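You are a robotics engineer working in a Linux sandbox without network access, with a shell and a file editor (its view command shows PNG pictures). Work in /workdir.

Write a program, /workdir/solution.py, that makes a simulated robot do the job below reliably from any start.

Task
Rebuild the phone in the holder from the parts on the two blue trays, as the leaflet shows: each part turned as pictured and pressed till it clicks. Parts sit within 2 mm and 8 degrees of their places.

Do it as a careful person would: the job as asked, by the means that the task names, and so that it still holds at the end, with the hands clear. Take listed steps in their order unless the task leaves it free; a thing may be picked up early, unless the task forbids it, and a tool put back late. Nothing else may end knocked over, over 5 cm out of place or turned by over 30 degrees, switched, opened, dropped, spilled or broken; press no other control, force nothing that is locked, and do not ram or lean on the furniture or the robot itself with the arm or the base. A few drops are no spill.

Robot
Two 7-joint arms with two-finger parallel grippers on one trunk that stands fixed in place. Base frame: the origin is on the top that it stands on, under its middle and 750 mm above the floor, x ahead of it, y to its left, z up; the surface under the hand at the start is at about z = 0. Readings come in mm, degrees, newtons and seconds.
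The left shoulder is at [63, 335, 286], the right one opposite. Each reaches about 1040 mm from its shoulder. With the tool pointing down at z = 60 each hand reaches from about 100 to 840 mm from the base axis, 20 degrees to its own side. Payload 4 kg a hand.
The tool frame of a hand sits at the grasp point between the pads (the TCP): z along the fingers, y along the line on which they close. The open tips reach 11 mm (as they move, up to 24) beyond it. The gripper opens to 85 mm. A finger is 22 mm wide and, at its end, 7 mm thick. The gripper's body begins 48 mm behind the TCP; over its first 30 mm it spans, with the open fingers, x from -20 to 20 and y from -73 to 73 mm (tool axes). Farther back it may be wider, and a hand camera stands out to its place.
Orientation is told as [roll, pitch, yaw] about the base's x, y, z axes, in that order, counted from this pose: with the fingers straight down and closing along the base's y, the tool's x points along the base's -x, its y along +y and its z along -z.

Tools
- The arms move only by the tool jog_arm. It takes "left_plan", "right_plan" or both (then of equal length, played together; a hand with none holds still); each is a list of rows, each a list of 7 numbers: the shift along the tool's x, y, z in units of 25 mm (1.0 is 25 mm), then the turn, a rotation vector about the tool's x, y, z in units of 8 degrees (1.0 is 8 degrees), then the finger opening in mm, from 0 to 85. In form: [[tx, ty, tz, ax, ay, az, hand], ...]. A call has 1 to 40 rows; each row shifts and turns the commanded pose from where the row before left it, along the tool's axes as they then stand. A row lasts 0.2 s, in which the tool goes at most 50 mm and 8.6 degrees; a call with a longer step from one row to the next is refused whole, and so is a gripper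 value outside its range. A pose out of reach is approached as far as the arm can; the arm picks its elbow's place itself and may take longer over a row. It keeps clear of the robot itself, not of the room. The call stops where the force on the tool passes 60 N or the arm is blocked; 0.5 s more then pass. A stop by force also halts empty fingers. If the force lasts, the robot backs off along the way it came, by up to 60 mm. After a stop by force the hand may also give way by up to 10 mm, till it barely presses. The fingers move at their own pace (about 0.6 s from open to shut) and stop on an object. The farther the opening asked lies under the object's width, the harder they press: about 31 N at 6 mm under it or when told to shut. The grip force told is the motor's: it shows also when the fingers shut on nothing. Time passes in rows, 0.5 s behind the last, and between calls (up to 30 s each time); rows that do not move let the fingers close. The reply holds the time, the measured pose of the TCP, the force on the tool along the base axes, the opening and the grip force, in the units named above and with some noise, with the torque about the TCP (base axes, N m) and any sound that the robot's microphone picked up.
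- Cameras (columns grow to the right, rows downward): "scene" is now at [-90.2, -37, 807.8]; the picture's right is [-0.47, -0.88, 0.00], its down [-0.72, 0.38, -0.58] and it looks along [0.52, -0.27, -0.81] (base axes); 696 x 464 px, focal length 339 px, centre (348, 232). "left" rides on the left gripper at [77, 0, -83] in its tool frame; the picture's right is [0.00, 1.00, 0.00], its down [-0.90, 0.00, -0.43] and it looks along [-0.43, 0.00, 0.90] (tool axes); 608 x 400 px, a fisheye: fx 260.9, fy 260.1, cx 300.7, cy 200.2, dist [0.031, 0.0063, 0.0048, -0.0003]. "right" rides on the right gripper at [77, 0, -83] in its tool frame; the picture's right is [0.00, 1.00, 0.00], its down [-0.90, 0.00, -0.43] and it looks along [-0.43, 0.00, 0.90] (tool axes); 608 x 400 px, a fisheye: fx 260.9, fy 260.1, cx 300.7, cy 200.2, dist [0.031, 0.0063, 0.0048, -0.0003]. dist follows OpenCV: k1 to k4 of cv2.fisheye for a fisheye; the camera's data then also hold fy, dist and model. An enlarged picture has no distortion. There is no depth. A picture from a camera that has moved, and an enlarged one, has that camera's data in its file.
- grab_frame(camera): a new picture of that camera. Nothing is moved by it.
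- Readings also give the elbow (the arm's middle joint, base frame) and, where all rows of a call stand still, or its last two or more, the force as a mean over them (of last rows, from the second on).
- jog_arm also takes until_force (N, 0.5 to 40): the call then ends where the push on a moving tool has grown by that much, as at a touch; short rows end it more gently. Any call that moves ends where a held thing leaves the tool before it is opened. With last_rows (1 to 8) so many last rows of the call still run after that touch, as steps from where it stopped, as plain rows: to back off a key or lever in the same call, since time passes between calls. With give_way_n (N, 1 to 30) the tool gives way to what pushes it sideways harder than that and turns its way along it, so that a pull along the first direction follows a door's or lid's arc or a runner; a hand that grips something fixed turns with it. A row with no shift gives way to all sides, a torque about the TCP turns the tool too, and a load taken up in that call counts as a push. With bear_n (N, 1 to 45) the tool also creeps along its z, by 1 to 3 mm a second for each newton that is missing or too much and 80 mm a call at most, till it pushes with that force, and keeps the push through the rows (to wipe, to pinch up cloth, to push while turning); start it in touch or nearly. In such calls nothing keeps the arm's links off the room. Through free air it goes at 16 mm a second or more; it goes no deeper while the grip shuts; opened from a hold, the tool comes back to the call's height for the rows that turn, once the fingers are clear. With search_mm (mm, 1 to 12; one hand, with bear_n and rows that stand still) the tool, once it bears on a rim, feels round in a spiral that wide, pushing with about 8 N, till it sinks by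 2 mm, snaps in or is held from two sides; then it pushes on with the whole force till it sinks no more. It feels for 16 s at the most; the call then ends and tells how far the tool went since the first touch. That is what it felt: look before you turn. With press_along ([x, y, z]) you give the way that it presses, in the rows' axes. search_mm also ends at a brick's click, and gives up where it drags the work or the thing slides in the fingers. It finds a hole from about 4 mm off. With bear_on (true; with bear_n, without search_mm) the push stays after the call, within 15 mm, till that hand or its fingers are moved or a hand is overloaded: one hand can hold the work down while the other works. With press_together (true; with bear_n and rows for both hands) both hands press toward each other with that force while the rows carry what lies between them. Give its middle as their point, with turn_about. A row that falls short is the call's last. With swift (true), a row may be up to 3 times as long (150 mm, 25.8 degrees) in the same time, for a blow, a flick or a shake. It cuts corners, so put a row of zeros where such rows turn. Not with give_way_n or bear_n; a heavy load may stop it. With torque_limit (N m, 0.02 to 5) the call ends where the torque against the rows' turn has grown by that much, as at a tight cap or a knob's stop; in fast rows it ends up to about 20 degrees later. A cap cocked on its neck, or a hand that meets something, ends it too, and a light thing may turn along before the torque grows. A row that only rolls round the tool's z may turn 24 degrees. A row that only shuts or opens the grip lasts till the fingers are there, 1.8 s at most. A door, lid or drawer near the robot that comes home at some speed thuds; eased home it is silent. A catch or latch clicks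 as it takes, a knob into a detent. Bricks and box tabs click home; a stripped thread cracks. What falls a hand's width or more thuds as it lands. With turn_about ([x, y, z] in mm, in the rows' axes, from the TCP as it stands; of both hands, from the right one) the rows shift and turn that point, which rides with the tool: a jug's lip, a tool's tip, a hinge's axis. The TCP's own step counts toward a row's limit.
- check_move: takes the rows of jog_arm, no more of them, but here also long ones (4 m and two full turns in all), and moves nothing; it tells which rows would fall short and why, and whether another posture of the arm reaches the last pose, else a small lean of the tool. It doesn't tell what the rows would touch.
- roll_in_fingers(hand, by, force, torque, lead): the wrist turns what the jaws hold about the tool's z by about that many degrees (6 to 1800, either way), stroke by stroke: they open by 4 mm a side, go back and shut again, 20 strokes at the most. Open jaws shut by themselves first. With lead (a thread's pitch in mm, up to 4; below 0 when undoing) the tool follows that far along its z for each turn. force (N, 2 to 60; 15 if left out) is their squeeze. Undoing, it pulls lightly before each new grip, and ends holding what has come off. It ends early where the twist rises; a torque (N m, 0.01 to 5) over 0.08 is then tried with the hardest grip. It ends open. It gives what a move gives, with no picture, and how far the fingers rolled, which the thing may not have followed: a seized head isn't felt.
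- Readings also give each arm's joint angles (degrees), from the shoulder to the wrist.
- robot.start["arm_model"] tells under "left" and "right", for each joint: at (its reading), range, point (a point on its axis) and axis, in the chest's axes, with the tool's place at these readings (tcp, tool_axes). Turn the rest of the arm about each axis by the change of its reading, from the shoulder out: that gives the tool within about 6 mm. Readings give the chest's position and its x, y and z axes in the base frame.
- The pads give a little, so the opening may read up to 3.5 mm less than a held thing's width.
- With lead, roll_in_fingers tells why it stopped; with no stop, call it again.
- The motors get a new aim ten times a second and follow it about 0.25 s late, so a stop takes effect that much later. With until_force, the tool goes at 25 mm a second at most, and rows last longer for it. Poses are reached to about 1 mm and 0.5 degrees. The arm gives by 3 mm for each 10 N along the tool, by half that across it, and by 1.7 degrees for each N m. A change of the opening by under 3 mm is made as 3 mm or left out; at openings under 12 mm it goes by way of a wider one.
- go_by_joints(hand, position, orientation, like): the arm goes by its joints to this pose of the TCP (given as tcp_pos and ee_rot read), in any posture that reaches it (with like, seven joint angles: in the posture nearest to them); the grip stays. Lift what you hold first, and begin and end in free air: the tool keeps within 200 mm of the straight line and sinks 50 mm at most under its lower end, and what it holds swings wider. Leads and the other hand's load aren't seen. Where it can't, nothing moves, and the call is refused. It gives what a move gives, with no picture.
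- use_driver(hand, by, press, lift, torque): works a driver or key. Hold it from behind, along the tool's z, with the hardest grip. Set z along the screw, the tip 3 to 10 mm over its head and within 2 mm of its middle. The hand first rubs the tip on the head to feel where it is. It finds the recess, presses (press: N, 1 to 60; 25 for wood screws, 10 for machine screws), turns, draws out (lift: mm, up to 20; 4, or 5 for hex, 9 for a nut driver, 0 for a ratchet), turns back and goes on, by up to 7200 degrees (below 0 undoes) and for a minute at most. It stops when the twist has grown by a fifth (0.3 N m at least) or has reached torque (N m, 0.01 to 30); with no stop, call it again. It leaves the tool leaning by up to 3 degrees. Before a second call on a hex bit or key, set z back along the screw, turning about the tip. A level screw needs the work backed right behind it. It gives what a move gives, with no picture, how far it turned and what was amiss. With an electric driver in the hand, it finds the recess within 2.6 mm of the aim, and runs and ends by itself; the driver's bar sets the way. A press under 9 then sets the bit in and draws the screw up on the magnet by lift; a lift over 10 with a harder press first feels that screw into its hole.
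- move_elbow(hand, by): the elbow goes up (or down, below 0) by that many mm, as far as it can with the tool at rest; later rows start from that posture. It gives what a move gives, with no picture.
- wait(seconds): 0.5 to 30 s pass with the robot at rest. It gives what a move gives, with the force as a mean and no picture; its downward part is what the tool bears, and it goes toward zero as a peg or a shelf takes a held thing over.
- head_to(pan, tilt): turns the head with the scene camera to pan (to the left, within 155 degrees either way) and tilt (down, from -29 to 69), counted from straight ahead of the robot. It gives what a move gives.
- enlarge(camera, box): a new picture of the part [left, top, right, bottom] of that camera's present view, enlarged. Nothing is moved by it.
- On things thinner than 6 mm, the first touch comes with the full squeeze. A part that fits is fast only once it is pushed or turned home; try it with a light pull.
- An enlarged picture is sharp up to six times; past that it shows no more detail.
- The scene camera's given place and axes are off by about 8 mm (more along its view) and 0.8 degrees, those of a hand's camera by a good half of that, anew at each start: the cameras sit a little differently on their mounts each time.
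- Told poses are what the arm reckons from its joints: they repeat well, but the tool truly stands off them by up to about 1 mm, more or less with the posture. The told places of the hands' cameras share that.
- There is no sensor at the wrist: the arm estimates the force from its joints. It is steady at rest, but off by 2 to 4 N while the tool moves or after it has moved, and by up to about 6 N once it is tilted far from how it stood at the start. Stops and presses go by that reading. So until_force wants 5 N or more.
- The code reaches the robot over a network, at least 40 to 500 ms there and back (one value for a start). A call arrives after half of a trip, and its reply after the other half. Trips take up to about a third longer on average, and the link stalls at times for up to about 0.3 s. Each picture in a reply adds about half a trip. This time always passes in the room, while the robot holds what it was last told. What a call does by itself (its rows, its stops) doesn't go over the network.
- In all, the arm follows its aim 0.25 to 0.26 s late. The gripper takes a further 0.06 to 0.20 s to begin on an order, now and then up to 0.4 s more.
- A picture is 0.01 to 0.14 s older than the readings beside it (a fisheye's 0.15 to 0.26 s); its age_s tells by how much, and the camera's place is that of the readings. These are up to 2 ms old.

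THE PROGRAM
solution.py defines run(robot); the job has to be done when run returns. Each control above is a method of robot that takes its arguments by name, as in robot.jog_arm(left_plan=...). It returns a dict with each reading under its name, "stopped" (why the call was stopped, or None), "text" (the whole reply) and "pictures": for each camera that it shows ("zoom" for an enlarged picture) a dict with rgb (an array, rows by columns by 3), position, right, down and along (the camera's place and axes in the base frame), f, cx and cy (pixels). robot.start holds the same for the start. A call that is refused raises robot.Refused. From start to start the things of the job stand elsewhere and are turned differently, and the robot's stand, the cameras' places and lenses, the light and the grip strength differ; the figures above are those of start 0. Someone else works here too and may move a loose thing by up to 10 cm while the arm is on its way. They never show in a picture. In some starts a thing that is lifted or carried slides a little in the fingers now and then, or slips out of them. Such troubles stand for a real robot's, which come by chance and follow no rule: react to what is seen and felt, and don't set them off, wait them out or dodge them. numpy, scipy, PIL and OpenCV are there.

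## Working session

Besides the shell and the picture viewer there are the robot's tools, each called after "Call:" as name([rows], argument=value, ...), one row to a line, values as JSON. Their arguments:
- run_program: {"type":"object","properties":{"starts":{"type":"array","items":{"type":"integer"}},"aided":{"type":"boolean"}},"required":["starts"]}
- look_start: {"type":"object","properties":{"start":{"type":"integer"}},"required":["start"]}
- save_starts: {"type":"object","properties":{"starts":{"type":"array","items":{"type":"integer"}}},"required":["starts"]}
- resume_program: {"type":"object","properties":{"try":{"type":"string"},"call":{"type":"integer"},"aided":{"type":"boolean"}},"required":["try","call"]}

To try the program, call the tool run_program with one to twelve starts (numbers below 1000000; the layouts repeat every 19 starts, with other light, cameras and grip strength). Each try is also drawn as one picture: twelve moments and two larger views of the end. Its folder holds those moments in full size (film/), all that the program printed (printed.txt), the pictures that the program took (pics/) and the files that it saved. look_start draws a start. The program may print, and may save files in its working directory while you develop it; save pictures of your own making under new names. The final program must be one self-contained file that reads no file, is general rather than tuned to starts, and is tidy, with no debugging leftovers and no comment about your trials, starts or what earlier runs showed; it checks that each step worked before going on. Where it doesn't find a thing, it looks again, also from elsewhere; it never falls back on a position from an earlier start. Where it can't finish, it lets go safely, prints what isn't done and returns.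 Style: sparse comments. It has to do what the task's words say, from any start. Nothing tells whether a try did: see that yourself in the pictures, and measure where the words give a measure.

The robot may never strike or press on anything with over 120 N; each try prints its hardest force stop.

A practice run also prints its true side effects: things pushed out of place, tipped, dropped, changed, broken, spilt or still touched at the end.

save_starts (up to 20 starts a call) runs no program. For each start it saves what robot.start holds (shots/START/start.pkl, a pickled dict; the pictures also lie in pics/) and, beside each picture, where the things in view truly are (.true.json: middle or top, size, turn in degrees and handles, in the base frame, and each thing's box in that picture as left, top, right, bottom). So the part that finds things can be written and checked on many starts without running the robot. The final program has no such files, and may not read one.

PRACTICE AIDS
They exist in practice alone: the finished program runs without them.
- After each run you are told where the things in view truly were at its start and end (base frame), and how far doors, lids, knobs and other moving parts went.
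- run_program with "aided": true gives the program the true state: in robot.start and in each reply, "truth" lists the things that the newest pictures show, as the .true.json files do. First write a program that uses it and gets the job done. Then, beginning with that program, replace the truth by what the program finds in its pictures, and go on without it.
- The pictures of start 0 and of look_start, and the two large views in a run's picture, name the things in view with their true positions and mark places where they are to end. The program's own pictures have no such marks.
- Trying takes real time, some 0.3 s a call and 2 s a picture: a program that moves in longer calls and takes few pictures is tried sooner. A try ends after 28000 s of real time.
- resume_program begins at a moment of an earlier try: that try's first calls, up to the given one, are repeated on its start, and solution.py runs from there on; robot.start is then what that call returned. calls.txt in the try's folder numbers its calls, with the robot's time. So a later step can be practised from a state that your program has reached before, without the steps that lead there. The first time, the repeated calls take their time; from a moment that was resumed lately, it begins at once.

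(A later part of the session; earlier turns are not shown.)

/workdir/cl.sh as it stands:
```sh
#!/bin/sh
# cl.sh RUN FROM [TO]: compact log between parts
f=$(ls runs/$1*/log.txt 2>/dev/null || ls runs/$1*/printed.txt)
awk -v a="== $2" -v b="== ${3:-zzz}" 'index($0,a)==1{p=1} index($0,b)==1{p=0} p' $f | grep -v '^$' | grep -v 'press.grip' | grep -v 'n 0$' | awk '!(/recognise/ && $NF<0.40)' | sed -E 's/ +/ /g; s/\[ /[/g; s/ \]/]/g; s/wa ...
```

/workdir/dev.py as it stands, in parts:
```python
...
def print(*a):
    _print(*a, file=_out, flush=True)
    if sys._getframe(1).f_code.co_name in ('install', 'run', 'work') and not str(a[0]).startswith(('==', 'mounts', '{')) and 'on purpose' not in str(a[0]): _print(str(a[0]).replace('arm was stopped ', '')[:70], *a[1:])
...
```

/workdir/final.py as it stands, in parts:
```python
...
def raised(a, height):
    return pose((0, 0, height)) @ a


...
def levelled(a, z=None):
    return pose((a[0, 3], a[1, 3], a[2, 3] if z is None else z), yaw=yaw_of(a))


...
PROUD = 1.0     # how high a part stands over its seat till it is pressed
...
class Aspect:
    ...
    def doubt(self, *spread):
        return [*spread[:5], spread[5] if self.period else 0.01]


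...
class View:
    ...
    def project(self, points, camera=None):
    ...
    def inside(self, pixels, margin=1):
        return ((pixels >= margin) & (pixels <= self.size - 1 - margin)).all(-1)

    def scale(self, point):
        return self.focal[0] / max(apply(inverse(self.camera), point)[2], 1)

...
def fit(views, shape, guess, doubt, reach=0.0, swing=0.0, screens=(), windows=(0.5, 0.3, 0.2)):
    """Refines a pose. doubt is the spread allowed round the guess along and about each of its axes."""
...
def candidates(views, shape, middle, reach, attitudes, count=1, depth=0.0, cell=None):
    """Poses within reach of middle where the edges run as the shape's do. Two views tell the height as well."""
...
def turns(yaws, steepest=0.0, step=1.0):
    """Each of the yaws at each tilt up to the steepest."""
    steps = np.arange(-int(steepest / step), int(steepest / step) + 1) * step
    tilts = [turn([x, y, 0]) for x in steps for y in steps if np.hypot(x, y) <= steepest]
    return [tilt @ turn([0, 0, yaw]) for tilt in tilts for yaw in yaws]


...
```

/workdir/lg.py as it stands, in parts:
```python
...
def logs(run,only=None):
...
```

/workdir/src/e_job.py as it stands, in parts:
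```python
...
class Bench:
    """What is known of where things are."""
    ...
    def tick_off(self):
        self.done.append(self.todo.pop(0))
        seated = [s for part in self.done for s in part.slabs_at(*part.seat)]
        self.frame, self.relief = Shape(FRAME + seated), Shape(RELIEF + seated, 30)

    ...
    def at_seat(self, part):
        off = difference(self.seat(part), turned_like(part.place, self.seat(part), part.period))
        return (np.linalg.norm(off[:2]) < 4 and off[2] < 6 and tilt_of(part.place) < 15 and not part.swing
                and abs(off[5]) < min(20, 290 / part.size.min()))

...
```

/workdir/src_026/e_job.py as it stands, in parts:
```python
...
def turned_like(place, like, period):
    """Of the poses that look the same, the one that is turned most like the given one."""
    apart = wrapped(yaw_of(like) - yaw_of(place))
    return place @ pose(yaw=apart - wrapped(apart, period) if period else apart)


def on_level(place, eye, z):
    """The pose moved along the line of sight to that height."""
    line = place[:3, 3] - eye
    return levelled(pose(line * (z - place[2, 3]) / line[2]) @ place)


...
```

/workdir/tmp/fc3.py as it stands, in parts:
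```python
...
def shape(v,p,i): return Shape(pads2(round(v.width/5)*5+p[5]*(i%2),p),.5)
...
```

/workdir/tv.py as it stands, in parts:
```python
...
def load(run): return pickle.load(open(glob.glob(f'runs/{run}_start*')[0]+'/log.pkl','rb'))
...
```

```bash
cd /workdir; ./cl.sh 051_start951 "shield can" | cut -c1-220 | head -150
```

```text
== shield can
 grasp ('left', 0, 0, 0, 0, True, 'shield can') ov 1.75 [-4. 19. 0. 140. -0. 20. 11.] 0.3s
 v25 locate d [0.22 0.1 -0.43 -0.11 0.04 -1.47] z 12.57 s0.93 n 304
256 l take.lower tips [308.86 348.4 4.27] w 30.9 0.0 STOP 
 v26 take d [0.07 -0.65 0.27 -0.38 0.19 -0.05] z 12.14 s0.89 n 304
260 l take.grip tips [308.25 348.16 10.56] w 23.9 17.0 
 v27 lay d [0.13 -0.1 1.44 -1.73 -6.56 -1.02] z 32.60 s0.80 n 242
 v27 ph d [-0.1 0.2 0.19 0.13 0.34 -0.] z -0.94 s0.67 n 2111
 v28 lay d [0.14 -0.06 1.51 -1.78 -6.69 -0.81] z 25.57 s0.81 n 242
 v28 ph d [-0.09 -0.08 -0.2 0.07 0.28 -0.01] z -1.35 s0.66 n 1972
273 l lay.lower tips [333.39 110.68 19.66] w 23.9 17.4 STOP 
277 l lay.lower tips [332.58 111.28 19.96] w 23.9 16.8 STOP 
278 l lay.grip tips [332.68 111.14 19.92] w 27.9 0.7 
 v29 locate d [0.35 2.23 -3.18 -0.2 -0.11 -0.03] z 16.28 s0.62 n 304
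 v29 ph d [-0.1 0.07 -0.05 0.14 0.34 -0.02] z -1.19 s0.63 n 2417
 v29 locate d [-0. 0.15 0.12 -1.06 0.08 -0.1] z 16.40 s0.62 n 254
 v29 locate d [0.54 -0.29 -2.67 -0.6 0.17 -0.06] z 16.79 s0.61 n 254
 OFF True [0.59 1.23 -0.06] level -1.14
288 l press.lower tips [333.18 110.84 22.16] w 0.0 36.2 STOP 
289 l install.press tips [333.18 110.74 22.16] w 0.0 35.0 
290 l press.slide tips [331.72 110.98 20.76] w 0.0 36.5 
292 l press.lower tips [332.42 110.54 18.36] w 0.0 34.9 STOP 
295 l press.lower tips [332.58 110.5 18.36] w 0.0 34.8 STOP 
299 l press.lower tips [332.48 110.46 18.36] w 0.0 35.3 STOP 
 v30 locate d [-0.13 2.18 -3.54 -0.17 -0.07 0.13] z 16.12 s0.65 n 304
 v30 ph d [-0.1 0.04 -0.14 0.14 0.31 -0.02] z -1.28 s0.64 n 2375
 v30 locate d [-0.09 0.83 -0.02 4.16 3.13 -0.18] z 16.11 s0.63 n 160
 v30 locate d [0.16 2.1 1.93 6.01 0.67 -0.12] z 21.39 s0.61 n 304
 OFF True [0.49 1.92 0.15] level -1.14
308 l press.lower tips [333.8 110.58 22.16] w 0.0 36.8 STOP 
310 l install.press tips [334. 110.38 22.16] w 0.0 36.7 
311 l press.slide tips [333.28 110.48 22.26] w 0.0 36.5 
314 l press.lower tips [331.8 110.32 18.56] w 0.0 34.8 STOP 
317 l press.lower tips [331.76 110.32 18.46] w 0.0 34.8 STOP 
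320 l press.lower tips [331.76 110.32 18.46] w 0.0 34.8 STOP 
 v31 locate d [-0.18 2.58 -3.72 -0.28 -0.05 0.04] z 15.94 s0.67 n 304
 v31 ph d [-0.11 -0.04 -0.26 0.09 0.33 -0.02] z -1.41 s0.63 n 2366
 v31 locate d [0.05 0.44 0.06 2.74 -1.73 0.04] z 16.00 s0.76 n 135
 v31 locate d [0.54 -0.49 -3.04 -0.39 -0.14 0.05] z 16.42 s0.67 n 254
 OFF True [0.64 1.53 0.08] level -1.14
 grasp False [46. 26. 9. 123. -7. 31. -31.] 4.8s
 grasp ('left', 0, 0, 0, 0, True, 'shield can') ov -1.04 [46. 26. 9. 123. -7. 31. -31.] 0.1s
 v32 locate d [-0.18 -0.56 1.37 -1.19 -0.17 -0.1] z 21.03 s0.47 n 304
 v32 ph d [-0.13 -0.04 -0.27 0.09 0.39 -0.02] z -1.42 s0.63 n 2371
 v32 locate d [-0. 0.14 0.53 5.05 0.38 -0.12] z 21.56 s0.60 n 304
 v32 locate d [0.16 2.06 1.84 6.04 0.62 -0.21] z 21.30 s0.60 n 304
 OFF True [0.13 1.18 -0.18] level -1.14
338 l press.lower tips [333.1 110.46 18.56] w 0.0 34.7 STOP 
339 l install.press tips [333.1 110.46 18.46] w 0.0 34.7 
340 l press.slide tips [333.08 110.42 18.56] w 0.0 34.8 
342 l press.lower tips [332.8 110.36 18.56] w 0.0 34.7 STOP 
345 l press.lower tips [332.7 110.46 18.56] w 0.0 34.6 STOP 
349 l press.lower tips [332.47 110.21 18.36] w 0.0 34.8 STOP 
 v33 locate d [-0.2 1.94 -3.3 -0.02 -0.06 0.06] z 16.36 s0.65 n 304
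 v33 ph d [-0.12 0.09 0.1 0.05 0.36 -0.03] z -1.03 s0.63 n 2377
 v33 locate d [-0. 0.12 0.08 -1.09 0.09 -0.01] z 16.44 s0.68 n 254
 v33 locate d [0.54 -0.31 -2.65 -0.78 -0.02 0.2] z 16.81 s0.67 n 254
 OFF True [0.59 1.21 0.15] level -1.14
357 l press.lower tips [333.56 110.42 22.36] w 0.0 36.8 STOP 
358 l install.press tips [333.6 110.42 22.26] w 0.0 35.8 
359 l press.slide tips [333.54 110.42 22.26] w 0.0 35.9 
362 l press.lower tips [332.67 110.32 21.86] w 0.0 35.9 STOP 
365 l press.lower tips [332.5 110.54 18.36] w 0.0 34.1 STOP 
369 l press.lower tips [332.63 110.4 18.36] w 0.0 34.6 STOP 
 v34 locate d [-0.02 1.9 -3.39 -0.09 -0.03 0.06] z 16.27 s0.64 n 304
 v34 ph d [-0.11 0.08 0.01 0.12 0.34 -0.03] z -1.13 s0.64 n 2382
 v34 locate d [0.03 0.7 0.14 4.47 -1.28 -0.04] z 16.41 s0.70 n 190
 v34 locate d [0.54 -0.35 -2.71 -0.86 -0.38 0.29] z 16.75 s0.67 n 254
 OFF True [0.63 1.73 0.09] level -1.14
 grasp False [45. 26. 9. 123. -8. 32. -31.] 4.0s
 grasp ('left', 0, 0, 0, 0, True, 'shield can') ov -1.04 [45. 26. 9. 123. -8. 32. -31.] 0.0s
 v35 locate d [-0.65 1.77 -3.37 -0.21 -0.11 0.01] z 16.29 s0.67 n 304
 v35 ph d [-0.1 0.06 0.05 0.05 0.32 -0.03] z -1.09 s0.63 n 2375
 v35 locate d [-0.07 0.93 -0.01 4.39 2.39 0.02] z 16.29 s0.62 n 184
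 v35 locate d [0.53 -0.35 -2.7 -0.46 0.25 0.02] z 16.76 s0.67 n 254
 OFF True [0.58 1.22 0.02] level -1.14
384 l press.lower tips [333.02 109.9 22.46] w 0.0 35.9 STOP 
385 l install.press tips [333.06 109.9 22.36] w 0.0 35.6 
386 l press.slide tips [331.86 111.1 20.86] w 0.0 35.8 
389 l press.lower tips [332.26 110.7 18.46] w 0.0 35.2 STOP 
392 l press.lower tips [332.16 110.8 18.46] w 0.0 34.9 STOP 
395 l press.lower tips [332.43 110.66 18.46] w 0.0 35.1 STOP 
 v36 locate d [0.09 1.97 -3.41 -0.06 -0.08 0.04] z 16.25 s0.64 n 304
 v36 ph d [-0.11 0.07 0.03 0.09 0.36 -0.03] z -1.11 s0.62 n 2387
 v36 locate d [0.05 0.61 0.18 3.72 -1.83 -0.15] z 16.43 s0.66 n 199
 v36 locate d [0.53 -0.38 -2.76 -0.84 0.17 0.11] z 16.70 s0.66 n 254
 OFF True [0.63 1.62 -0.04] level -1.14
404 l press.lower tips [333.64 109.94 22.26] w 0.0 34.7 STOP 
406 l install.press tips [333.64 109.9 22.26] w 0.0 34.7 
407 l press.slide tips [331.54 111.04 21.16] w 0.0 36.5 
409 l press.lower tips [332.14 110.9 18.46] w 0.0 35.0 STOP 
412 l press.lower tips [331.9 111.04 18.46] w 0.0 35.4 STOP 
416 l press.lower tips [332.14 110.94 18.36] w 0.0 35.4 STOP 
 v37 locate d [-0.13 2.36 -3.54 -0.23 -0.09 0.1] z 16.12 s0.65 n 304
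 v37 ph d [-0.1 0. -0.12 0.07 0.32 -0.02] z -1.27 s0.63 n 2374
 v37 locate d [-0.09 0.77 -0.19 4.12 3.03 -0.07] z 15.94 s0.67 n 137
 v37 locate d [0.54 -0.45 -2.88 -0.54 -0.09 0.07] z 16.58 s0.65 n 254
 OFF True [0.5 1.95 0.26] level -1.14
 grasp False [45. 26. 9. 123. -7. 31. -31.] 3.7s
 grasp ('left', 0, 0, 0, 0, True, 'shield can') ov -1.04 [45. 26. 9. 123. -7. 31. -31.] 0.0s
 v38 locate d [-0.63 1.91 -3.41 -0.03 -0.12 0.08] z 16.25 s0.65 n 304
 v38 ph d [-0.13 0.03 -0.07 0.08 0.4 -0.03] z -1.21 s0.64 n 2365
 v38 locate d [-0.01 0.12 0.08 -1.14 0.37 -0.14] z 16.33 s0.66 n 242
 v38 locate d [0.53 -0.38 -2.77 -0.81 0.39 0.08] z 16.69 s0.67 n 254
 OFF True [0.59 1.2 0.08] level -1.14
431 l press.lower tips [333.1 110.38 22.06] w 0.0 36.6 STOP 
432 l install.press tips [333.06 110.28 20.76] w 0.0 36.0 
433 l press.slide tips [331.7 110.48 20.66] w 0.0 36.0 
436 l press.lower tips [332.1 110.38 18.36] w 0.0 34.8 STOP 
439 l press.lower tips [331.86 110.48 18.36] w 0.0 35.3 STOP 
442 l press.lower tips [331.96 110.38 18.26] w 0.0 34.5 STOP 
 v39 locate d [-0.02 2.48 -3.5 -0.06 -0.05 0.03] z 16.16 s0.65 n 304
 v39 ph d [-0.13 0.01 -0.16 0.11 0.4 -0.02] z -1.30 s0.63 n 2384
 v39 locate d [0.02 0.5 0.12 2.9 -0.81 -0.12] z 16.28 s0.68 n 172
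 v39 locate d [0.53 -0.41 -2.82 -0.69 -0.21 0.08] z 16.64 s0.66 n 254
 OFF True [0.6 1.56 -0.02] level -1.14
452 l press.lower tips [333.06 110.02 22.36] w 0.0 36.2 STOP 
453 l install.press tips [333.06 110.02 22.26] w 0.0 36.1 
454 l press.slide tips [331.72 111.42 21.16] w 0.0 36.3 
457 l press.lower tips [332.56 110.82 18.66] w 0.0 34.9 STOP 
460 l press.lower tips [332.42 110.92 18.66] w 0.0 34.3 STOP 
464 l press.lower tips [332.58 110.67 18.66] w 0.0 35.2 STOP 
 v40 locate d [-0.45 2.37 -3.56 -0.24 -0.17 0.07] z 16.11 s0.64 n 304
 v40 ph d [-0.11 -0.01 -0.21 0.11 0.33 -0.03] z -1.36 s0.64 n 2386
 v40 locate d [-0.05 0.94 0.15 3.86 2.52 0.09] z 16.26 s0.63 n 164
 v40 locate d [0.52 -0.42 -2.85 -0.56 0.6 -0.13] z 16.61 s0.67 n 254
 OFF True [0.57 1.22 -0.14] level -1.14
 grasp False [45. 26. 9. 123. -7. 31. -31.] 4.7s
 grasp ('left', 0, 0, 0, 0, True, 'shield can') ov -1.04 [45. 26. 9. 123. -7. 31. -31.] 0.1s
 v41 locate d [-0.65 2.1 -3.57 -0.04 -0.08 0.14] z 16.09 s0.64 n 304
 v41 ph d [-0.12 -0.01 -0.13 0.06 0.39 -0.03] z -1.27 s0.64 n 2379
 v41 locate d [0.02 0.32 0.1 0.95 -0.89 -0.01] z 16.19 s0.71 n 136
 v41 locate d [0.54 -0.47 -2.92 -0.84 0. 0.14] z 16.55 s0.67 n 254
 OFF True [0.61 1.38 0.16] level -1.14
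480 l press.lower tips [333.3 110.1 22.36] w 0.0 36.3 STOP 
481 l install.press tips [333.34 110.1 22.36] w 0.0 36.5 
482 l press.slide tips [331.1 111.3 21.06] w 0.0 36.4 
484 l press.lower tips [331.54 110.76 18.66] w 0.0 34.8 STOP 
488 l press.lower tips [331.4 110.9 18.56] w 0.0 34.8 STOP 
492 l press.lower tips [331.5 110.8 18.56] w 0.0 34.5 STOP 
 v42 locate d [-0.14 2.3 -3.74 -0.17 -0.1 0.18] z 15.93 s0.67 n 304
 v42 ph d [-0.13 -0.1 -0.3 0.03 0.39 -0.02] z -1.45 s0.64 n 2372
 v42 locate d [-0. -0.61 0.27 -0.49 -0.2 0.02] z 16.19 s0.52 n 150
 v42 locate d [0.53 -0.53 -3.07 -0.55 0.09 0.14] z 16.39 s0.69 n 254
 OFF True [0.59 1.22 0.14] level -1.14
500 l press.lower tips [333.1 110.1 22.16] w 0.0 36.1 STOP 
502 l install.press tips [333.1 110.2 21.06] w 0.0 35.8 
502 l press.slide tips [331.7 110.2 20.86] w 0.0 35.9 
505 l press.lower tips [332.2 110.1 18.46] w 0.0 34.8 STOP 
508 l press.lower tips [332.1 110.24 18.46] w 0.0 34.8 STOP 
```

```bash
cd /workdir; ./cl.sh 051_start951 "shield can" | cut -c1-220 | tail -n +151 | grep -v " ph d\| locate d" | tail -50; python lg.py 051_start951 4 27 28p 29p 29 30p 31p 32p 33p
```

```text
 OFF True [0.59 1.23 0.] level -1.14
627 l press.lower tips [332.96 110.04 22.06] w 0.0 36.0 STOP 
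628 l install.press tips [333.26 109.9 20.76] w 0.0 35.7 
629 l press.slide tips [332.2 110.1 20.76] w 0.0 35.8 
632 l press.lower tips [332.26 110.8 18.56] w 0.0 35.0 STOP 
635 l press.lower tips [332.26 110.74 18.56] w 0.0 35.0 STOP 
639 l press.lower tips [332.53 110.7 18.56] w 0.0 34.9 STOP 
 OFF True [0.58 1.22 0.09] level -1.14
648 l press.lower tips [333. 110.02 18.36] w 0.0 34.9 STOP 
649 l install.press tips [333. 110.02 18.26] w 0.0 34.5 
650 l press.slide tips [332.94 109.92 18.26] w 0.0 35.0 
653 l press.lower tips [332.66 109.92 18.36] w 0.0 35.1 STOP 
656 l press.lower tips [332.46 110.22 18.36] w 0.0 35.1 STOP 
659 l press.lower tips [332.73 109.97 18.36] w 0.0 35.0 STOP 
 OFF True [0.58 1.24 0.17] level -1.14
 grasp False [45. 26. 9. 123. -7. 32. -31.] 5.5s
 grasp ('left', 0, 0, 0, 0, True, 'shield can') ov -1.04 [45. 26. 9. 123. -7. 32. -31.] 0.1s
 OFF True [0.59 1.2 0.14] level -1.14
677 l press.lower tips [332.76 110.18 18.66] w 0.0 34.7 STOP 
678 l install.press tips [332.76 110.18 18.56] w 0.0 35.2 
679 l press.slide tips [332.7 110.14 18.56] w 0.0 34.7 
681 l press.lower tips [332.46 110.28 18.66] w 0.0 34.5 STOP 
684 l press.lower tips [332.88 110.04 18.66] w 0.0 34.9 STOP 
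688 l press.lower tips [332.08 110.56 18.46] w 0.0 34.8 STOP 
 OFF True [0.59 1.17 0.13] level -1.14
697 l press.lower tips [333.2 110.1 22.26] w 0.0 36.1 STOP 
698 l install.press tips [333.34 110.1 22.26] w 0.0 34.6 
699 l press.slide tips [333.28 110. 22.26] w 0.0 35.0 
702 l press.lower tips [331.3 110.2 18.66] w 0.0 34.6 STOP 
705 l press.lower tips [331.3 110.34 18.56] w 0.0 34.7 STOP 
709 l press.lower tips [331.4 110.24 18.56] w 0.0 34.9 STOP 
 OFF True [0.58 1.21 0.29] level -1.14
 grasp False [45. 26. 8. 123. -7. 31. -32.] 5.3s
 grasp ('left', 0, 0, 0, 0, True, 'shield can') ov -1.04 [45. 26. 8. 123. -7. 31. -32.] 0.1s
 OFF True [0.57 1.44 -0.2] level -1.14
726 l press.lower tips [333.2 109.5 21.96] w 0.0 36.5 STOP 
727 l install.press tips [333.1 109.3 21.16] w 0.0 36.2 
728 l press.slide tips [332.04 110.4 21.16] w 0.0 36.5 
731 l press.lower tips [332.64 110.1 18.46] w 0.0 35.1 STOP 
734 l press.lower tips [332.4 110.2 18.46] w 0.0 34.4 STOP 
738 l press.lower tips [332.73 110.06 18.46] w 0.0 35.4 STOP 
 OFF True [0.59 1.23 0.08] level -1.14
746 l press.lower tips [333.36 110.36 22.26] w 0.0 36.3 STOP 
747 l install.press tips [333.36 110.36 22.16] w 0.0 36.2 
748 l press.slide tips [333.3 110.36 22.16] w 0.0 36.1 
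751 l press.lower tips [331.26 110.56 18.46] w 0.0 35.1 STOP 
754 l press.lower tips [331.76 110.46 18.36] w 0.0 34.9 STOP 
758 l press.lower tips [331.42 110.7 18.36] w 0.0 35.5 STOP 
Stopped: the shield can didn't click into its place. Not fitted: shield can, charging board, loudspeaker, vibration motor, sim reader, slim 
times [89, 128, 180, 239]
```

View /workdir/tmp/a.png

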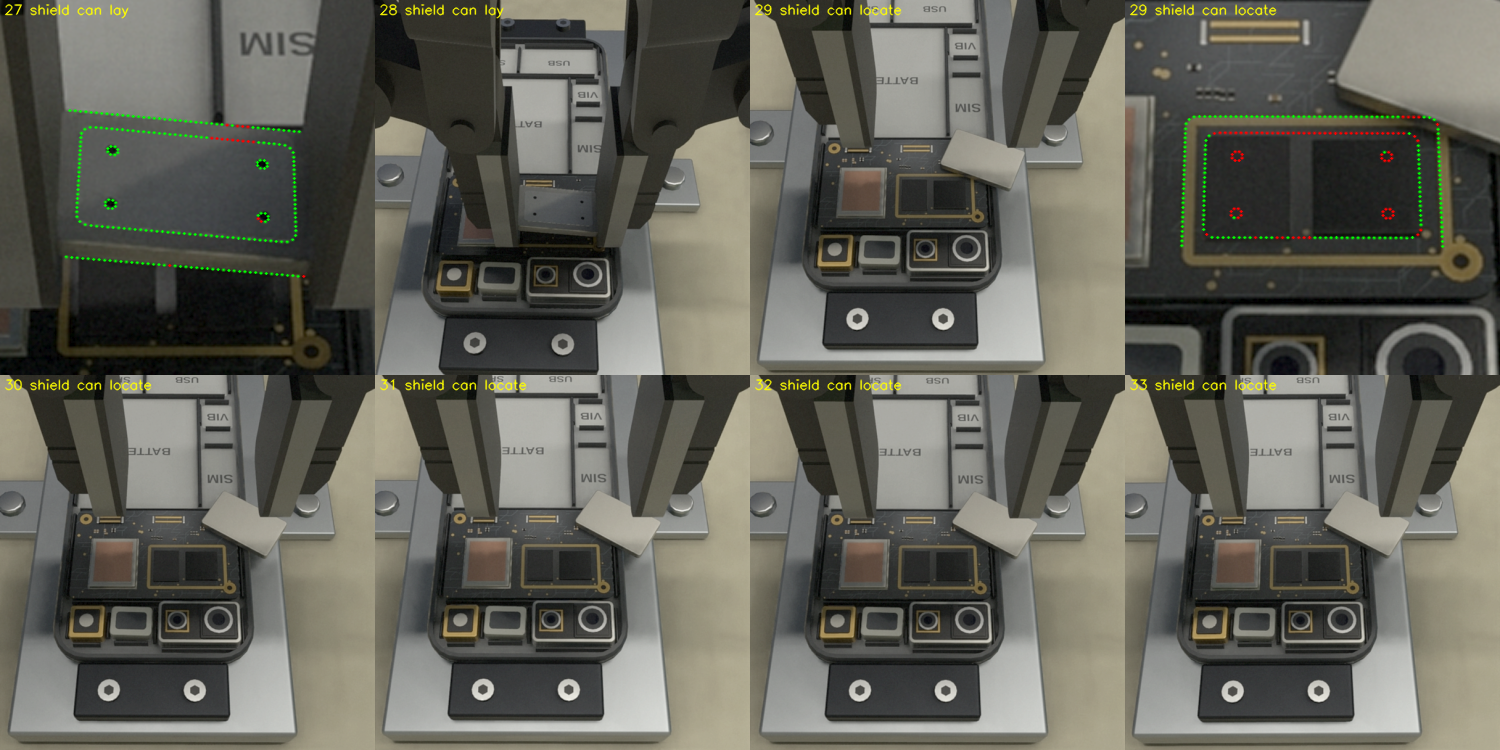

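```bash
cd /workdir; cat > tmp/w3.py <<'E'
import sys,glob,pickle
__name__='x'; exec(open('lg.py').read().split("if __name__")[0]); exec(open('src/e_job.py').read())
cv2.setNumThreads(1)
def check(b,part,view):
    seat=b.seat(part); start=raised(seat,PROUD)
    _, place = candidates([view], part.shape, start[:3, 3], 9, turns(np.arange(0, part.period or 1, 5)))[0]
    first = fit([view], part.shape, place, part.doubt(5, 5, 1.5, 0.5, 0.5, 5), 2.5, 4)
    first.place = turned_like(first.place, start, part.period)
    screens = [(b.frame, b.phone, -0.1)]
    fits=[fit([view], part.shape, guess, part.doubt(2, 2, 1, 4, 4, 3), 1, 0, screens) for guess in (first.place, start)]
    seen=max(fits,key=share)
    part.place=levelled(on_level(seen.place, view.camera[:3, 3], seat[2,3]+1.2))
    return dict(share=seen.share,merit=seen.merit,dz=seen.place[2,3]-seat[2,3],at=b.at_seat(part),count=seen.count)
out=[]
for run in sys.argv[2:]:
    L=pickle.load(open(f'runs/{run}/log.pkl','rb'))
    idx={}
    for f in L['fits']:
        if f['who']=='watch_phone' and L['views'][f['view']]['tag'].endswith(' locate'): idx.setdefault(L['views'][f['view']]['tag'][:-7],[]).append((f['view'],f['place']))
    V,_=logs(run,[v[-1][0] for v in idx.values()])
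    b=Bench()
    while b.todo and b.todo[0].name in idx:
        p=b.todo[0]; i,ph=idx[p.name][-1]; b.phone=levelled(ph)
        out.append((run,p.name,True,check(b,p,V[i]))); p.place=b.seat(p); b.tick_off()
        if b.todo:
            q=b.todo[0]; c=V[i].project(b.seat(q)[:3,3])
            for q in b.todo[:4]:
                c=V[i].project(b.seat(q)[:3,3]); r=q.shape.radius*V[i].scale(b.seat(q)[:3,3])*0.6
                if V[i].inside(c,r): out.append((run,q.name,False,check(b,q,V[i])))
    pickle.dump(out,open(f'tmp/w3_{sys.argv[1]}.pkl','wb'))
E
(timeout 400 python tmp/w3.py 0 051_start142 051_start944 051_start952 051_start957 051_start916 051_start909 045_start149 045_start131 044_start114 044_start115 044_start117 &
timeout 400 python tmp/w3.py 1 051_start941 051_start934 051_start905 045_start132 045_start134 044_start118 044_start119 044_start122 044_start124 044_start127 051_start951; wait)
cat > tmp/w4.py <<'E'
import pickle,numpy as np
R=pickle.load(open('tmp/w3_0.pkl','rb'))+pickle.load(open('tmp/w3_1.pkl','rb'))
names=list(dict.fromkeys(r[1] for r in R if r[2]))
for n in names:
    P=[r[3] for r in R if r[1]==n and r[2] and not (r[0].endswith('951') and n=='shield can')]; N=[r[3] for r in R if r[1]==n and not r[2] and r[3]['at']]
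    g=lambda A,k:f"{min(a[k] for a in A):.2f}..{max(a[k] for a in A):.2f}" if A else '-'
    print(f"{n:16s} full {len(P)} share {g(P,'share')} merit {g(P,'merit')} dz {g(P,'dz')} | empty {len(N)}/{sum(r[1]==n and not r[2] for r in R)} share {g(N,'share')} merit {g(N,'merit')} dz {g(N,'dz')}")
print([r[3] for r in R if r[0].endswith('951') and r[1]=='shield can'])
E
python tmp/w4.py
```

```text
earpiece         full 22 share 0.72..0.97 merit 0.80..1.10 dz 1.07..3.59 | empty 0/0 share - merit - dz -
front camera     full 22 share 0.60..0.90 merit 0.62..1.05 dz 0.28..4.33 | empty 9/22 share 0.34..0.42 merit 0.20..0.34 dz 0.00..2.33
rear camera      full 22 share 0.65..0.90 merit 0.77..1.07 dz 0.76..2.51 | empty 37/44 share 0.23..0.34 merit 0.04..0.20 dz 1.83..5.18
main board       full 22 share 0.66..0.82 merit 0.75..0.93 dz 1.25..1.79 | empty 53/66 share 0.36..0.52 merit 0.09..0.29 dz 0.30..1.74
shield can       full 21 share 0.71..0.91 merit 0.68..1.02 dz 1.78..4.15 | empty 32/88 share 0.19..0.99 merit 0.07..0.54 dz -2.27..2.31
charging board   full 21 share 0.57..0.77 merit 0.53..0.81 dz 1.63..2.60 | empty 0/0 share - merit - dz -
loudspeaker      full 21 share 0.69..0.91 merit 0.70..1.09 dz 0.88..3.65 | empty 5/26 share 0.37..0.49 merit 0.23..0.38 dz -2.16..5.74
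vibration motor  full 21 share 0.84..0.94 merit 0.96..1.08 dz 1.25..3.23 | empty 50/74 share 0.24..0.41 merit 0.11..0.27 dz -0.07..3.14
sim reader       full 21 share 0.59..0.72 merit 0.63..0.85 dz -0.95..1.40 | empty 52/53 share 0.00..0.81 merit 0.00..0.41 dz 0.53..4.90
slim battery     full 21 share 0.64..0.77 merit 0.64..0.86 dz -0.70..4.84 | empty 41/76 share 0.52..0.69 merit 0.15..0.55 dz -0.70..2.71
flex strip       full 21 share 0.74..0.92 merit 0.80..1.08 dz -0.51..1.69 | empty 22/71 share 0.36..0.53 merit 0.29..0.50 dz -0.00..2.27
port bracket     full 21 share 0.78..0.92 merit 0.76..1.01 dz 1.15..3.07 | empty 67/73 share 0.36..0.63 merit 0.12..0.50 dz -0.76..3.04
board cover      full 21 share 0.71..0.85 merit 0.83..1.00 dz 0.86..1.51 | empty 18/30 share 0.37..0.54 merit 0.12..0.40 dz 0.90..3.85
teal back cover  full 21 share 0.63..0.73 merit 0.43..0.76 dz -0.25..0.51 | empty 38/61 share 0.35..0.54 merit 0.08..0.38 dz -1.90..1.31
[{'share': np.float64(0.27518812467991727), 'merit': np.float64(0.057093007763592885), 'dz': np.float64(0.6949223546996635), 'at': np.False_, 'count': 304}, {'share': np.float64(0.24778387046549616), 'merit': np.float64(0.06550347988415997), 'dz': np.float64(-0.28777139528079587), 'at': np.False_, 'count': 304}, {'share': np.float64(0.18703304629069362), 'merit': np.float64(0.07945893597648025), 'dz': np.float64(1.1768313544426796), 'at': np.True_, 'count': 304}, {'share': np.float64(0.6093531781497853), 'merit': np.float64(0.4604287548713254), 'dz': np.float64(-1.0091411094863716), 'at': np.True_, 'count': 254}, {'share': np.float64(0.6569050838613297), 'merit': np.float64(0.4587377469569932), 'dz': np.float64(-1.7283001795335018), 'at': np.True_, 'count': 254}]
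```

```bash
cd /workdir; python - <<'E'
import pickle,numpy as np
R=pickle.load(open('tmp/w3_0.pkl','rb'))+pickle.load(open('tmp/w3_1.pkl','rb'))
for n in ('teal back cover','charging board'): print(n,np.round(sorted(r[3]['merit'] for r in R if r[1]==n and r[2]),2))
for n in ('shield can','slim battery','flex strip','port bracket','sim reader','main board'): print(n,'empty',np.round(sorted(r[3]['merit'] for r in R if r[1]==n and not r[2] and r[3]['at'] and r[3]['share']>.5),2))
E
for d in runs/04[245]_* runs/039_* runs/051_*; do awk -v d=$d '/^== /{if(n>1)print d,p,n; p=$0;n=0} /OFF/{n++} END{if(n>1)print d,p,n}' $d/log.txt; done; grep -h "^ *v[0-9]* lay d" runs/04[245]_*/log.txt runs/051_*/log.txt | tr -d '[]' | awk '{a=$7<0?-$7:$7; b=$8<0?-$8:$8; m=a>b?a:b; h[int(m)]++} END{for(i=0;i<15;i++)printf "%d:%d ",i,h[i]; print ""}'
```

```text
teal back cover [0.43 0.48 0.51 0.52 0.53 0.53 0.53 0.56 0.56 0.58 0.59 0.59 0.59 0.6
 0.6  0.63 0.63 0.66 0.66 0.67 0.76]
charging board [0.53 0.56 0.56 0.57 0.58 0.59 0.6  0.62 0.64 0.66 0.66 0.68 0.68 0.7
 0.7  0.7  0.72 0.72 0.72 0.76 0.81]
shield can empty [0.28 0.3  0.37 0.4  0.42 0.42 0.43 0.44 0.44 0.45 0.45 0.46 0.46 0.46
 0.48 0.49 0.49 0.5  0.5  0.5  0.5  0.51 0.51 0.54]
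slim battery empty [0.15 0.15 0.15 0.16 0.17 0.17 0.18 0.18 0.19 0.2  0.21 0.22 0.23 0.24
 0.24 0.25 0.27 0.27 0.32 0.33 0.33 0.34 0.34 0.35 0.37 0.39 0.41 0.42
 0.43 0.44 0.44 0.44 0.46 0.49 0.5  0.51 0.52 0.54 0.54 0.55 0.55]
flex strip empty [0.44 0.45]
port bracket empty [0.18 0.22 0.23 0.24 0.25 0.27 0.27 0.29 0.3  0.31 0.31 0.31 0.31 0.32
 0.33 0.34 0.35 0.36 0.36 0.36 0.36 0.37 0.37 0.4  0.41 0.41 0.41 0.41
 0.41 0.41 0.42 0.42 0.43 0.43 0.43 0.43 0.44 0.44 0.45 0.46 0.47 0.48
 0.5 ]
sim reader empty [0.15 0.16 0.18 0.21 0.23 0.32 0.41]
main board empty [0.29 0.29]
runs/044_start130 == flex strip 2
runs/045_start143 == shield can 3
runs/045_start143 == sim reader 2
runs/051_start951 == shield can 29
0:292 1:284 2:130 3:78 4:66 5:21 6:12 7:11 8:4 9:2 10:0 11:0 12:0 13:0 14:0 
```

```bash
cd /workdir; for d in runs/04[245]_* runs/039_* runs/051_*; do tr -d '[]' < $d/log.txt | awk -v d=$d '/^== /{p=$2" "$3} / lay d /{a=$7<0?-$7:$7; b=$8<0?-$8:$8; if(a>4||b>4) {if(p!=q)print d,p,$4,$5,$6,$7,$8,$9; q=p}}'; done; grep -n "== shield" -A14 runs/051_start951/log.txt | cut -c1-200 | head -20;  awk '$2>270 && $2<285' runs/051_start951/calls.txt
```

```text
runs/042_start101 front camera 0.21 0.01 0.43 0.76 -4.25 -0.56
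runs/042_start101 vibration motor 0.18 0.02 1.28 1.01 -4.49 -0.
runs/042_start101 flex strip -0.07 0.13 0.89 0.56 4.26 -0.11
runs/042_start104 flex strip -0.12 0.34 -0.08 0.03 4.44 0.01
runs/042_start106 shield can -0.17 -0.09 1.51 -1.54 6.74 0.65
runs/042_start106 charging board -0.2 -0.1 1.22 -1.38 4.06 0.58
runs/042_start106 flex strip 0.24 0.06 0.66 0.51 -4.4 -0.18
runs/042_start112 shield can 0.12 0.1 1.13 0.98 -4.01 0.28
runs/042_start112 flex strip 0.16 0.13 0.79 0.53 -4.09 -0.51
runs/042_start113 vibration motor -0.11 0.04 1.02 1.58 5.31 -0.
runs/042_start95 flex strip 0.25 0.05 0.47 0.21 -4.62 -0.04
runs/042_start97 vibration motor 0.18 -0.18 1.68 -0.81 -4.83 0.
runs/042_start97 flex strip 0.29 0.08 0.57 0.91 -4.45 -0.11
runs/044_start114 shield can -0.12 -0.23 1.72 -1.88 8.04 1.17
runs/044_start114 vibration motor -0.2 0.35 1.62 0.45 5.58 0.
runs/044_start115 charging board -0.05 -0.08 0.51 -0.06 -4.57 0.76
runs/044_start115 flex strip 0.29 -0.24 0.81 0.99 -7.47 -0.47
runs/044_start117 charging board 0.1 -0.26 0.88 -0.04 -4.59 -0.38
runs/044_start118 shield can -0.16 0.17 0.89 -1.56 4.13 0.53
runs/044_start118 flex strip 0.26 0.17 0.9 0.57 -7.33 0.2
runs/044_start119 shield can -0.38 -0.15 1.99 -2.21 9.89 1.26
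runs/044_start119 charging board -0.37 -0.28 1.31 -0.52 4.76 2.01
runs/044_start119 flex strip 0.52 0.36 0.38 0.2 -4.2 0.45
runs/044_start122 vibration motor -0.13 -0.2 0.94 1.21 4.98 0.
runs/044_start122 flex strip 0.22 -0.07 0.26 0.87 -5.01 0.34
runs/044_start123 board cover -0.27 0.48 2.06 -0.06 4.05 0.05
runs/044_start124 shield can -0.14 0.21 1.01 -0.98 4.36 0.27
runs/044_start124 vibration motor -0.17 0.06 1.03 1.5 4.52 0.
runs/044_start127 shield can -0.17 -0.12 1.19 -0.75 5.15 -0.
runs/044_start127 vibration motor 0.22 0.06 1.4 0.76 -6.14 -0.
runs/044_start130 shield can 0.13 0.14 1.06 -1.66 -4.41 -0.61
runs/044_start130 charging board -0.16 -0.08 1.47 -1.24 4.68 0.57
runs/044_start130 vibration motor -0.18 0.32 1.29 1. 4.34 0.
runs/044_start130 flex strip 0.26 -0.01 0.75 0.59 -4.56 -0.12
runs/045_start131 vibration motor 0.1 0.11 1.38 -1.32 -4.83 0.
runs/045_start131 flex strip 0.1 0.02 0.67 0.58 -4.74 0.07
runs/045_start132 shield can 0.18 0.06 1.61 1.01 -7.42 0.36
runs/045_start132 charging board 0.01 0.09 1.45 0.81 -8.42 2.04
runs/045_start132 flex strip 0.29 -0.06 0.43 0.84 -6.13 -0.26
runs/045_start134 vibration motor 0.2 -0.15 1.53 -1.83 -4.35 -0.
runs/045_start143 shield can 0.14 0.09 0.88 -1.6 -4.09 -0.29
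runs/045_start143 charging board 0.17 -0.59 1.92 0.64 -5.35 -1.65
runs/045_start143 vibration motor -0.2 0.09 1.42 0.9 4.24 -0.
runs/045_start149 shield can 0.23 0.05 1.32 -2.44 -9.46 -1.2
runs/045_start149 loudspeaker  -0.5 -0.08 2.3 0.47 -4.35 0.27
runs/045_start149 vibration motor -0.18 0.15 1.26 0.79 4.75 -0.
runs/045_start149 flex strip -0.17 -0. 0.6 0.55 5.45 0.02
runs/045_start149 board cover 0.33 -0.77 0.99 0.13 -4.4 0.04
runs/039_start105 vibration motor -0.19 -0.04 1.4 0.78 4.14 0.
runs/039_start105 flex strip 0.17 -0.11 1.07 0.82 -5.84 0.03
runs/039_start107 shield can -0.21 -0.26 1.8 -1.25 6.8 0.9
runs/039_start107 flex strip -0.22 -0.1 0.37 0.75 5.07 -0.24
runs/039_start109 front camera -0.17 -0.02 -0.04 -0.46 4.08 0.1
runs/039_start109 flex strip 0.17 0.11 0.57 0.78 -4.25 -0.14
runs/039_start110 shield can 0.07 -0.07 1.06 -1.14 -4.01 -0.72
runs/039_start110 vibration motor -0.18 0.11 1.21 1.41 4.62 0.
runs/039_start96 front camera -0.25 0.03 0.32 0.14 7.98 -0.09
runs/039_start96 charging board -0.33 -0.38 2.22 -0.72 6.08 2.4
runs/039_start96 vibration motor 0.15 0.15 0.86 -1.32 -5.4 0.
runs/039_start99 front camera -0.3 0.01 0.26 0.32 7.32 0.19
runs/039_start99 shield can 0.13 -0.07 1.33 -1.39 -5.79 -0.82
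runs/039_start99 board cover 0.11 0.48 1.31 4.59 -0.07 -0.13
runs/051_start142 shield can -0.24 -0.24 3.41 -1.88 4.32 0.13
runs/051_start142 vibration motor 0.17 -0.05 1.03 1.09 -5.4 0.
runs/051_start909 shield can 0.15 -0.29 1.33 -1.57 -7.19 -0.49
runs/051_start909 flex strip 0.34 -0.02 0.94 0.5 -5.85 -0.15
runs/051_start916 front camera -0.19 0. 0.54 0.01 5.25 -0.07
runs/051_start916 charging board -1.16 -0.49 2.48 -0.2 -6.61 -1.79
runs/051_start916 vibration motor -0.15 0.01 1.11 1.17 4.54 0.
runs/051_start916 flex strip 0.28 -0.2 0.69 0.53 -6.55 0.08
runs/051_start934 shield can 0.15 0.32 0.92 -1.48 -4.4 -0.38
runs/051_start934 vibration motor -0.12 0.17 1.29 0.98 4.84 0.
runs/051_start934 flex strip 0.18 0.17 0.64 0.53 -4.22 -0.13
runs/051_start934 board cover 0.07 -0.54 2.18 -5.41 -0.22 -0.22
runs/051_start941 charging board 0.21 -0.11 1.24 -0.93 -4.02 -1.07
runs/051_start941 vibration motor -0.16 0.31 1.53 0.47 4.5 0.
runs/051_start941 flex strip 0.17 -0.06 0.74 0.79 -6. 0.01
runs/051_start951 shield can 0.13 -0.1 1.44 -1.73 -6.56 -1.02
runs/051_start952 sim reader -0.23 -0.17 0.97 0.46 8.85 0.23
runs/051_start952 flex strip 0.29 0.03 0.7 1.01 -4.56 -0.29
runs/051_start957 flex strip -0.13 -0.02 0.51 0.57 5.14 -0.25
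85:== shield can
86-  grasp ('left', 0, 0, 0, 0, True, 'shield can') ov 1.75 [ -4.  19.   0. 140.  -0.  20.  11.] 0.3s
87-   v25 locate d [ 0.22  0.1  -0.43 -0.11  0.04 -1.47] z 12.57 share 0.93 n 304
88-256 l take.lower tips [308.86 348.4    4.27] F [ 2.3 -2.6  0.8] w 30.9 0.0 STOP 
89-   v26 take d [ 0.07 -0.65  0.27 -0.38  0.19 -0.05] z 12.14 share 0.89 n 304
90-260 l take.grip tips [308.25 348.16  10.56] F [ 0.3 -2.6 -0.5] w 23.9 17.0  
91-   v27 lay d [ 0.13 -0.1   1.44 -1.73 -6.56 -1.02] z 32.60 share 0.80 n 242
92-   v27 watch_phone d [-0.1   0.2   0.19  0.13  0.34 -0.  ] z -0.94 share 0.67 n 2111
93-   v28 lay d [ 0.14 -0.06  1.51 -1.78 -6.69 -0.81] z 25.57 share 0.81 n 242
94-   v28 watch_phone d [-0.09 -0.08 -0.2   0.07  0.28 -0.01] z -1.35 share 0.66 n 1972
95-273 l lay.lower tips [333.39 110.68  19.66] F [-1.   0.3  0.6] w 23.9 17.4 STOP 
96-277 l lay.lower tips [332.58 111.28  19.96] F [-0.4 -0.3  2. ] w 23.9 16.8 STOP 
97-278 l lay.grip tips [332.68 111.14  19.92] F [ 0.5 -0.1  1. ] w 27.9 0.7  
98-   v29 locate d [ 0.35  2.23 -3.18 -0.2  -0.11 -0.03] z 16.28 share 0.62 n 304
99-   v29 watch_phone d [-0.1   0.07 -0.05  0.14  0.34 -0.02] z -1.19 share 0.63 n 2417
141 271.1 s jog_arm
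142 273.4 s jog_arm
143 274.6 s jog_arm
144 276.6 s jog_arm
145 278.0 s jog_arm
146 279.5 s jog_arm
147 281.2 s jog_arm
148 281.5 s enlarge
149 284.2 s jog_arm
```

```bash
cd /workdir; ./cl.sh 045_start143 "shield can" "charging" | cut -c1-200
```

```text
== shield can
 grasp ('right', 0, 0, 0, 0, True, 'shield can') ov 1.75 [58. 20. 1. 138. -1. 22. -62.] 0.4s
 v25 locate d [0.23 0.13 0.25 -0.05 0.04 -0.8] z 13.25 s0.95 n 304
236 r take.lower tips [199.52 -106.49 4.87] w 30.9 0.0 STOP 
 v26 take d [-0.28 -0.31 0.13 -0.58 0.06 0.13] z 12.60 s0.88 n 304
241 r take.grip tips [199.02 -107.19 10.77] w 24.1 20.5 
 v27 lay d [0.14 0.09 0.88 -1.6 -4.09 -0.29] z 33.85 s0.86 n 243
 v27 ph d [-0.1 0.27 0.35 0.08 0.24 0.02] z -0.25 s0.69 n 2114
 v28 lay d [0.14 0.07 0.78 -1.21 -3.67 -0.43] z 26.74 s0.84 n 243
 v28 ph d [-0.1 0.17 0.17 0.1 0.27 0.] z -0.44 s0.68 n 2050
254 r lay.lower tips [332.48 -339.5 20.27] w 24.1 19.9 STOP 
256 r lay.grip tips [332.24 -339.46 21.12] w 27.9 0.3 
 v29 locate d [-1.2 0.47 -3.37 0.1 -0.1 0.01] z 16.62 s0.54 n 304
 v29 ph d [-0.11 -0.03 -0.19 0.07 0.36 -0.03] z -0.82 s0.60 n 2370
 v29 locate d [1.09 0.29 0.19 0.26 -3.21 0.92] z 16.80 s0.43 n 214
 v29 locate d [0.49 -0.42 -2.93 -0.54 0.18 -0.06] z 17.06 s0.53 n 254
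 OFF True [0.48 1.14 -0.06] level -0.62
265 r press.lower tips [333.94 -340.1 22.66] w 0.0 28.0 STOP 
266 r install.press tips [334.04 -340.1 22.66] w 0.0 25.0 
267 r press.slide tips [333.63 -340.2 22.66] w 0.0 25.2 
269 r press.lower tips [332.1 -339.5 21.36] w 0.0 25.2 STOP 
272 r press.lower tips [332.9 -339.7 21.16] w 0.0 25.0 STOP 
276 r press.lower tips [333.02 -339.54 21.16] w 0.0 25.2 STOP 
 v30 locate d [0.11 1.97 -3.4 0.19 -0.14 0.18] z 16.78 s0.53 n 304
 v30 ph d [-0.13 0.03 -0.02 0.05 0.35 -0.04] z -0.64 s0.60 n 2321
 v30 locate d [-0.04 -0. 0.06 -0.93 2.06 -0.02] z 16.84 s0.39 n 110
 v30 locate d [0.55 -0.56 -2.38 -5.85 -4.04 0.61] z 17.61 s0.45 n 215
 OFF False [0.59 1.2 -0.] level -0.62
SEARCH
 v31 survey d [-2.44 -1.94 0.71 0.04 -0.05 0.03] z 0.71 s0.98 n 17
 v31 ph d [-0.06 0.07 0.3 -0.01 0.34 0.02] z -0.29 s0.55 n 5051
 INSPECT [333.63 -340.3] v31 0.77 s0 [322. -338. 19.] t1 | 0.77 s0 [322. -338. 19.] t1 | 0.58 s180 [322. -338. 19.] t1 48.7s
 FOUND s0 [322.1 -337.77 19.7] yaw -68.0 tilt 0.0
 grasp ('right', 1, 0, 10, 0, False, 'shield can') ov 0.51 [14. 19. 4. 141. 26. 20. -102.] 4.4s
327 r take.lower tips [323.43 -341.81 20.78] w 20.4 0.1 STOP 
 v33 take d [0.02 -0.86 0. 0. 0.17 0.13] z 19.20 s0.83 n 304
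331 r take.grip tips [323.52 -341.96 21.] w 15.3 20.4 
342 r lay.lower tips [198.29 -110.82 14.6] w 15.3 20.3 STOP 
343 r lay.grip tips [198.48 -110.85 14.61] w 18.7 0.1 
 grasp ('right', 0, 0, 0, 0, True, 'shield can') ov 1.75 [45. 22. -16. 138. 16. 22. -81.] 0.4s
 v34 locate d [0.04 -0.11 0.32 0.07 -0.04 2.11] z 13.32 s0.94 n 304
354 r take.lower tips [199.47 -105.75 4.97] w 30.9 0.1 STOP 
 v35 take d [-0.03 -0.43 0.14 -0.57 0.17 -0.1] z 12.71 s0.89 n 304
360 r take.grip tips [198.86 -105.65 10.77] w 24.1 18.6 
 v36 lay d [0.07 -0.03 1.54 -1.57 -3.41 -0.37] z 34.31 s0.80 n 243
 v36 ph d [-0.09 0.07 0.04 0.07 0.29 -0.01] z -0.54 s0.70 n 2119
 v37 lay d [0.09 -0.04 1.51 -1.58 -3.61 -0.18] z 26.87 s0.87 n 243
 v37 ph d [-0.09 0.12 0.12 0.06 0.26 -0.] z -0.45 s0.67 n 2014
373 r lay.lower tips [332. -339.4 20.47] w 24.1 18.8 STOP 
374 r lay.grip tips [331.9 -339.4 20.62] w 27.9 0.0 
 v38 locate d [0.23 -0.64 1.65 0.04 0.04 -0.41] z 21.67 s0.89 n 304
 v38 ph d [-0.14 0.07 0.1 0.04 0.37 -0.04] z -0.48 s0.60 n 2367
 v38 locate d [-0. 0.04 0.08 0.03 -0.11 0.05] z 21.74 s0.89 n 304
 v38 locate d [0.2 0.57 1.51 -0.23 -0.13 -0.28] z 21.53 s0.89 n 304
 OFF True [0.2 -0.09 -0.28] level -0.58
384 r press.lower tips [332.9 -339.9 21.56] w 0.0 24.9 STOP ['heard: snap']
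```

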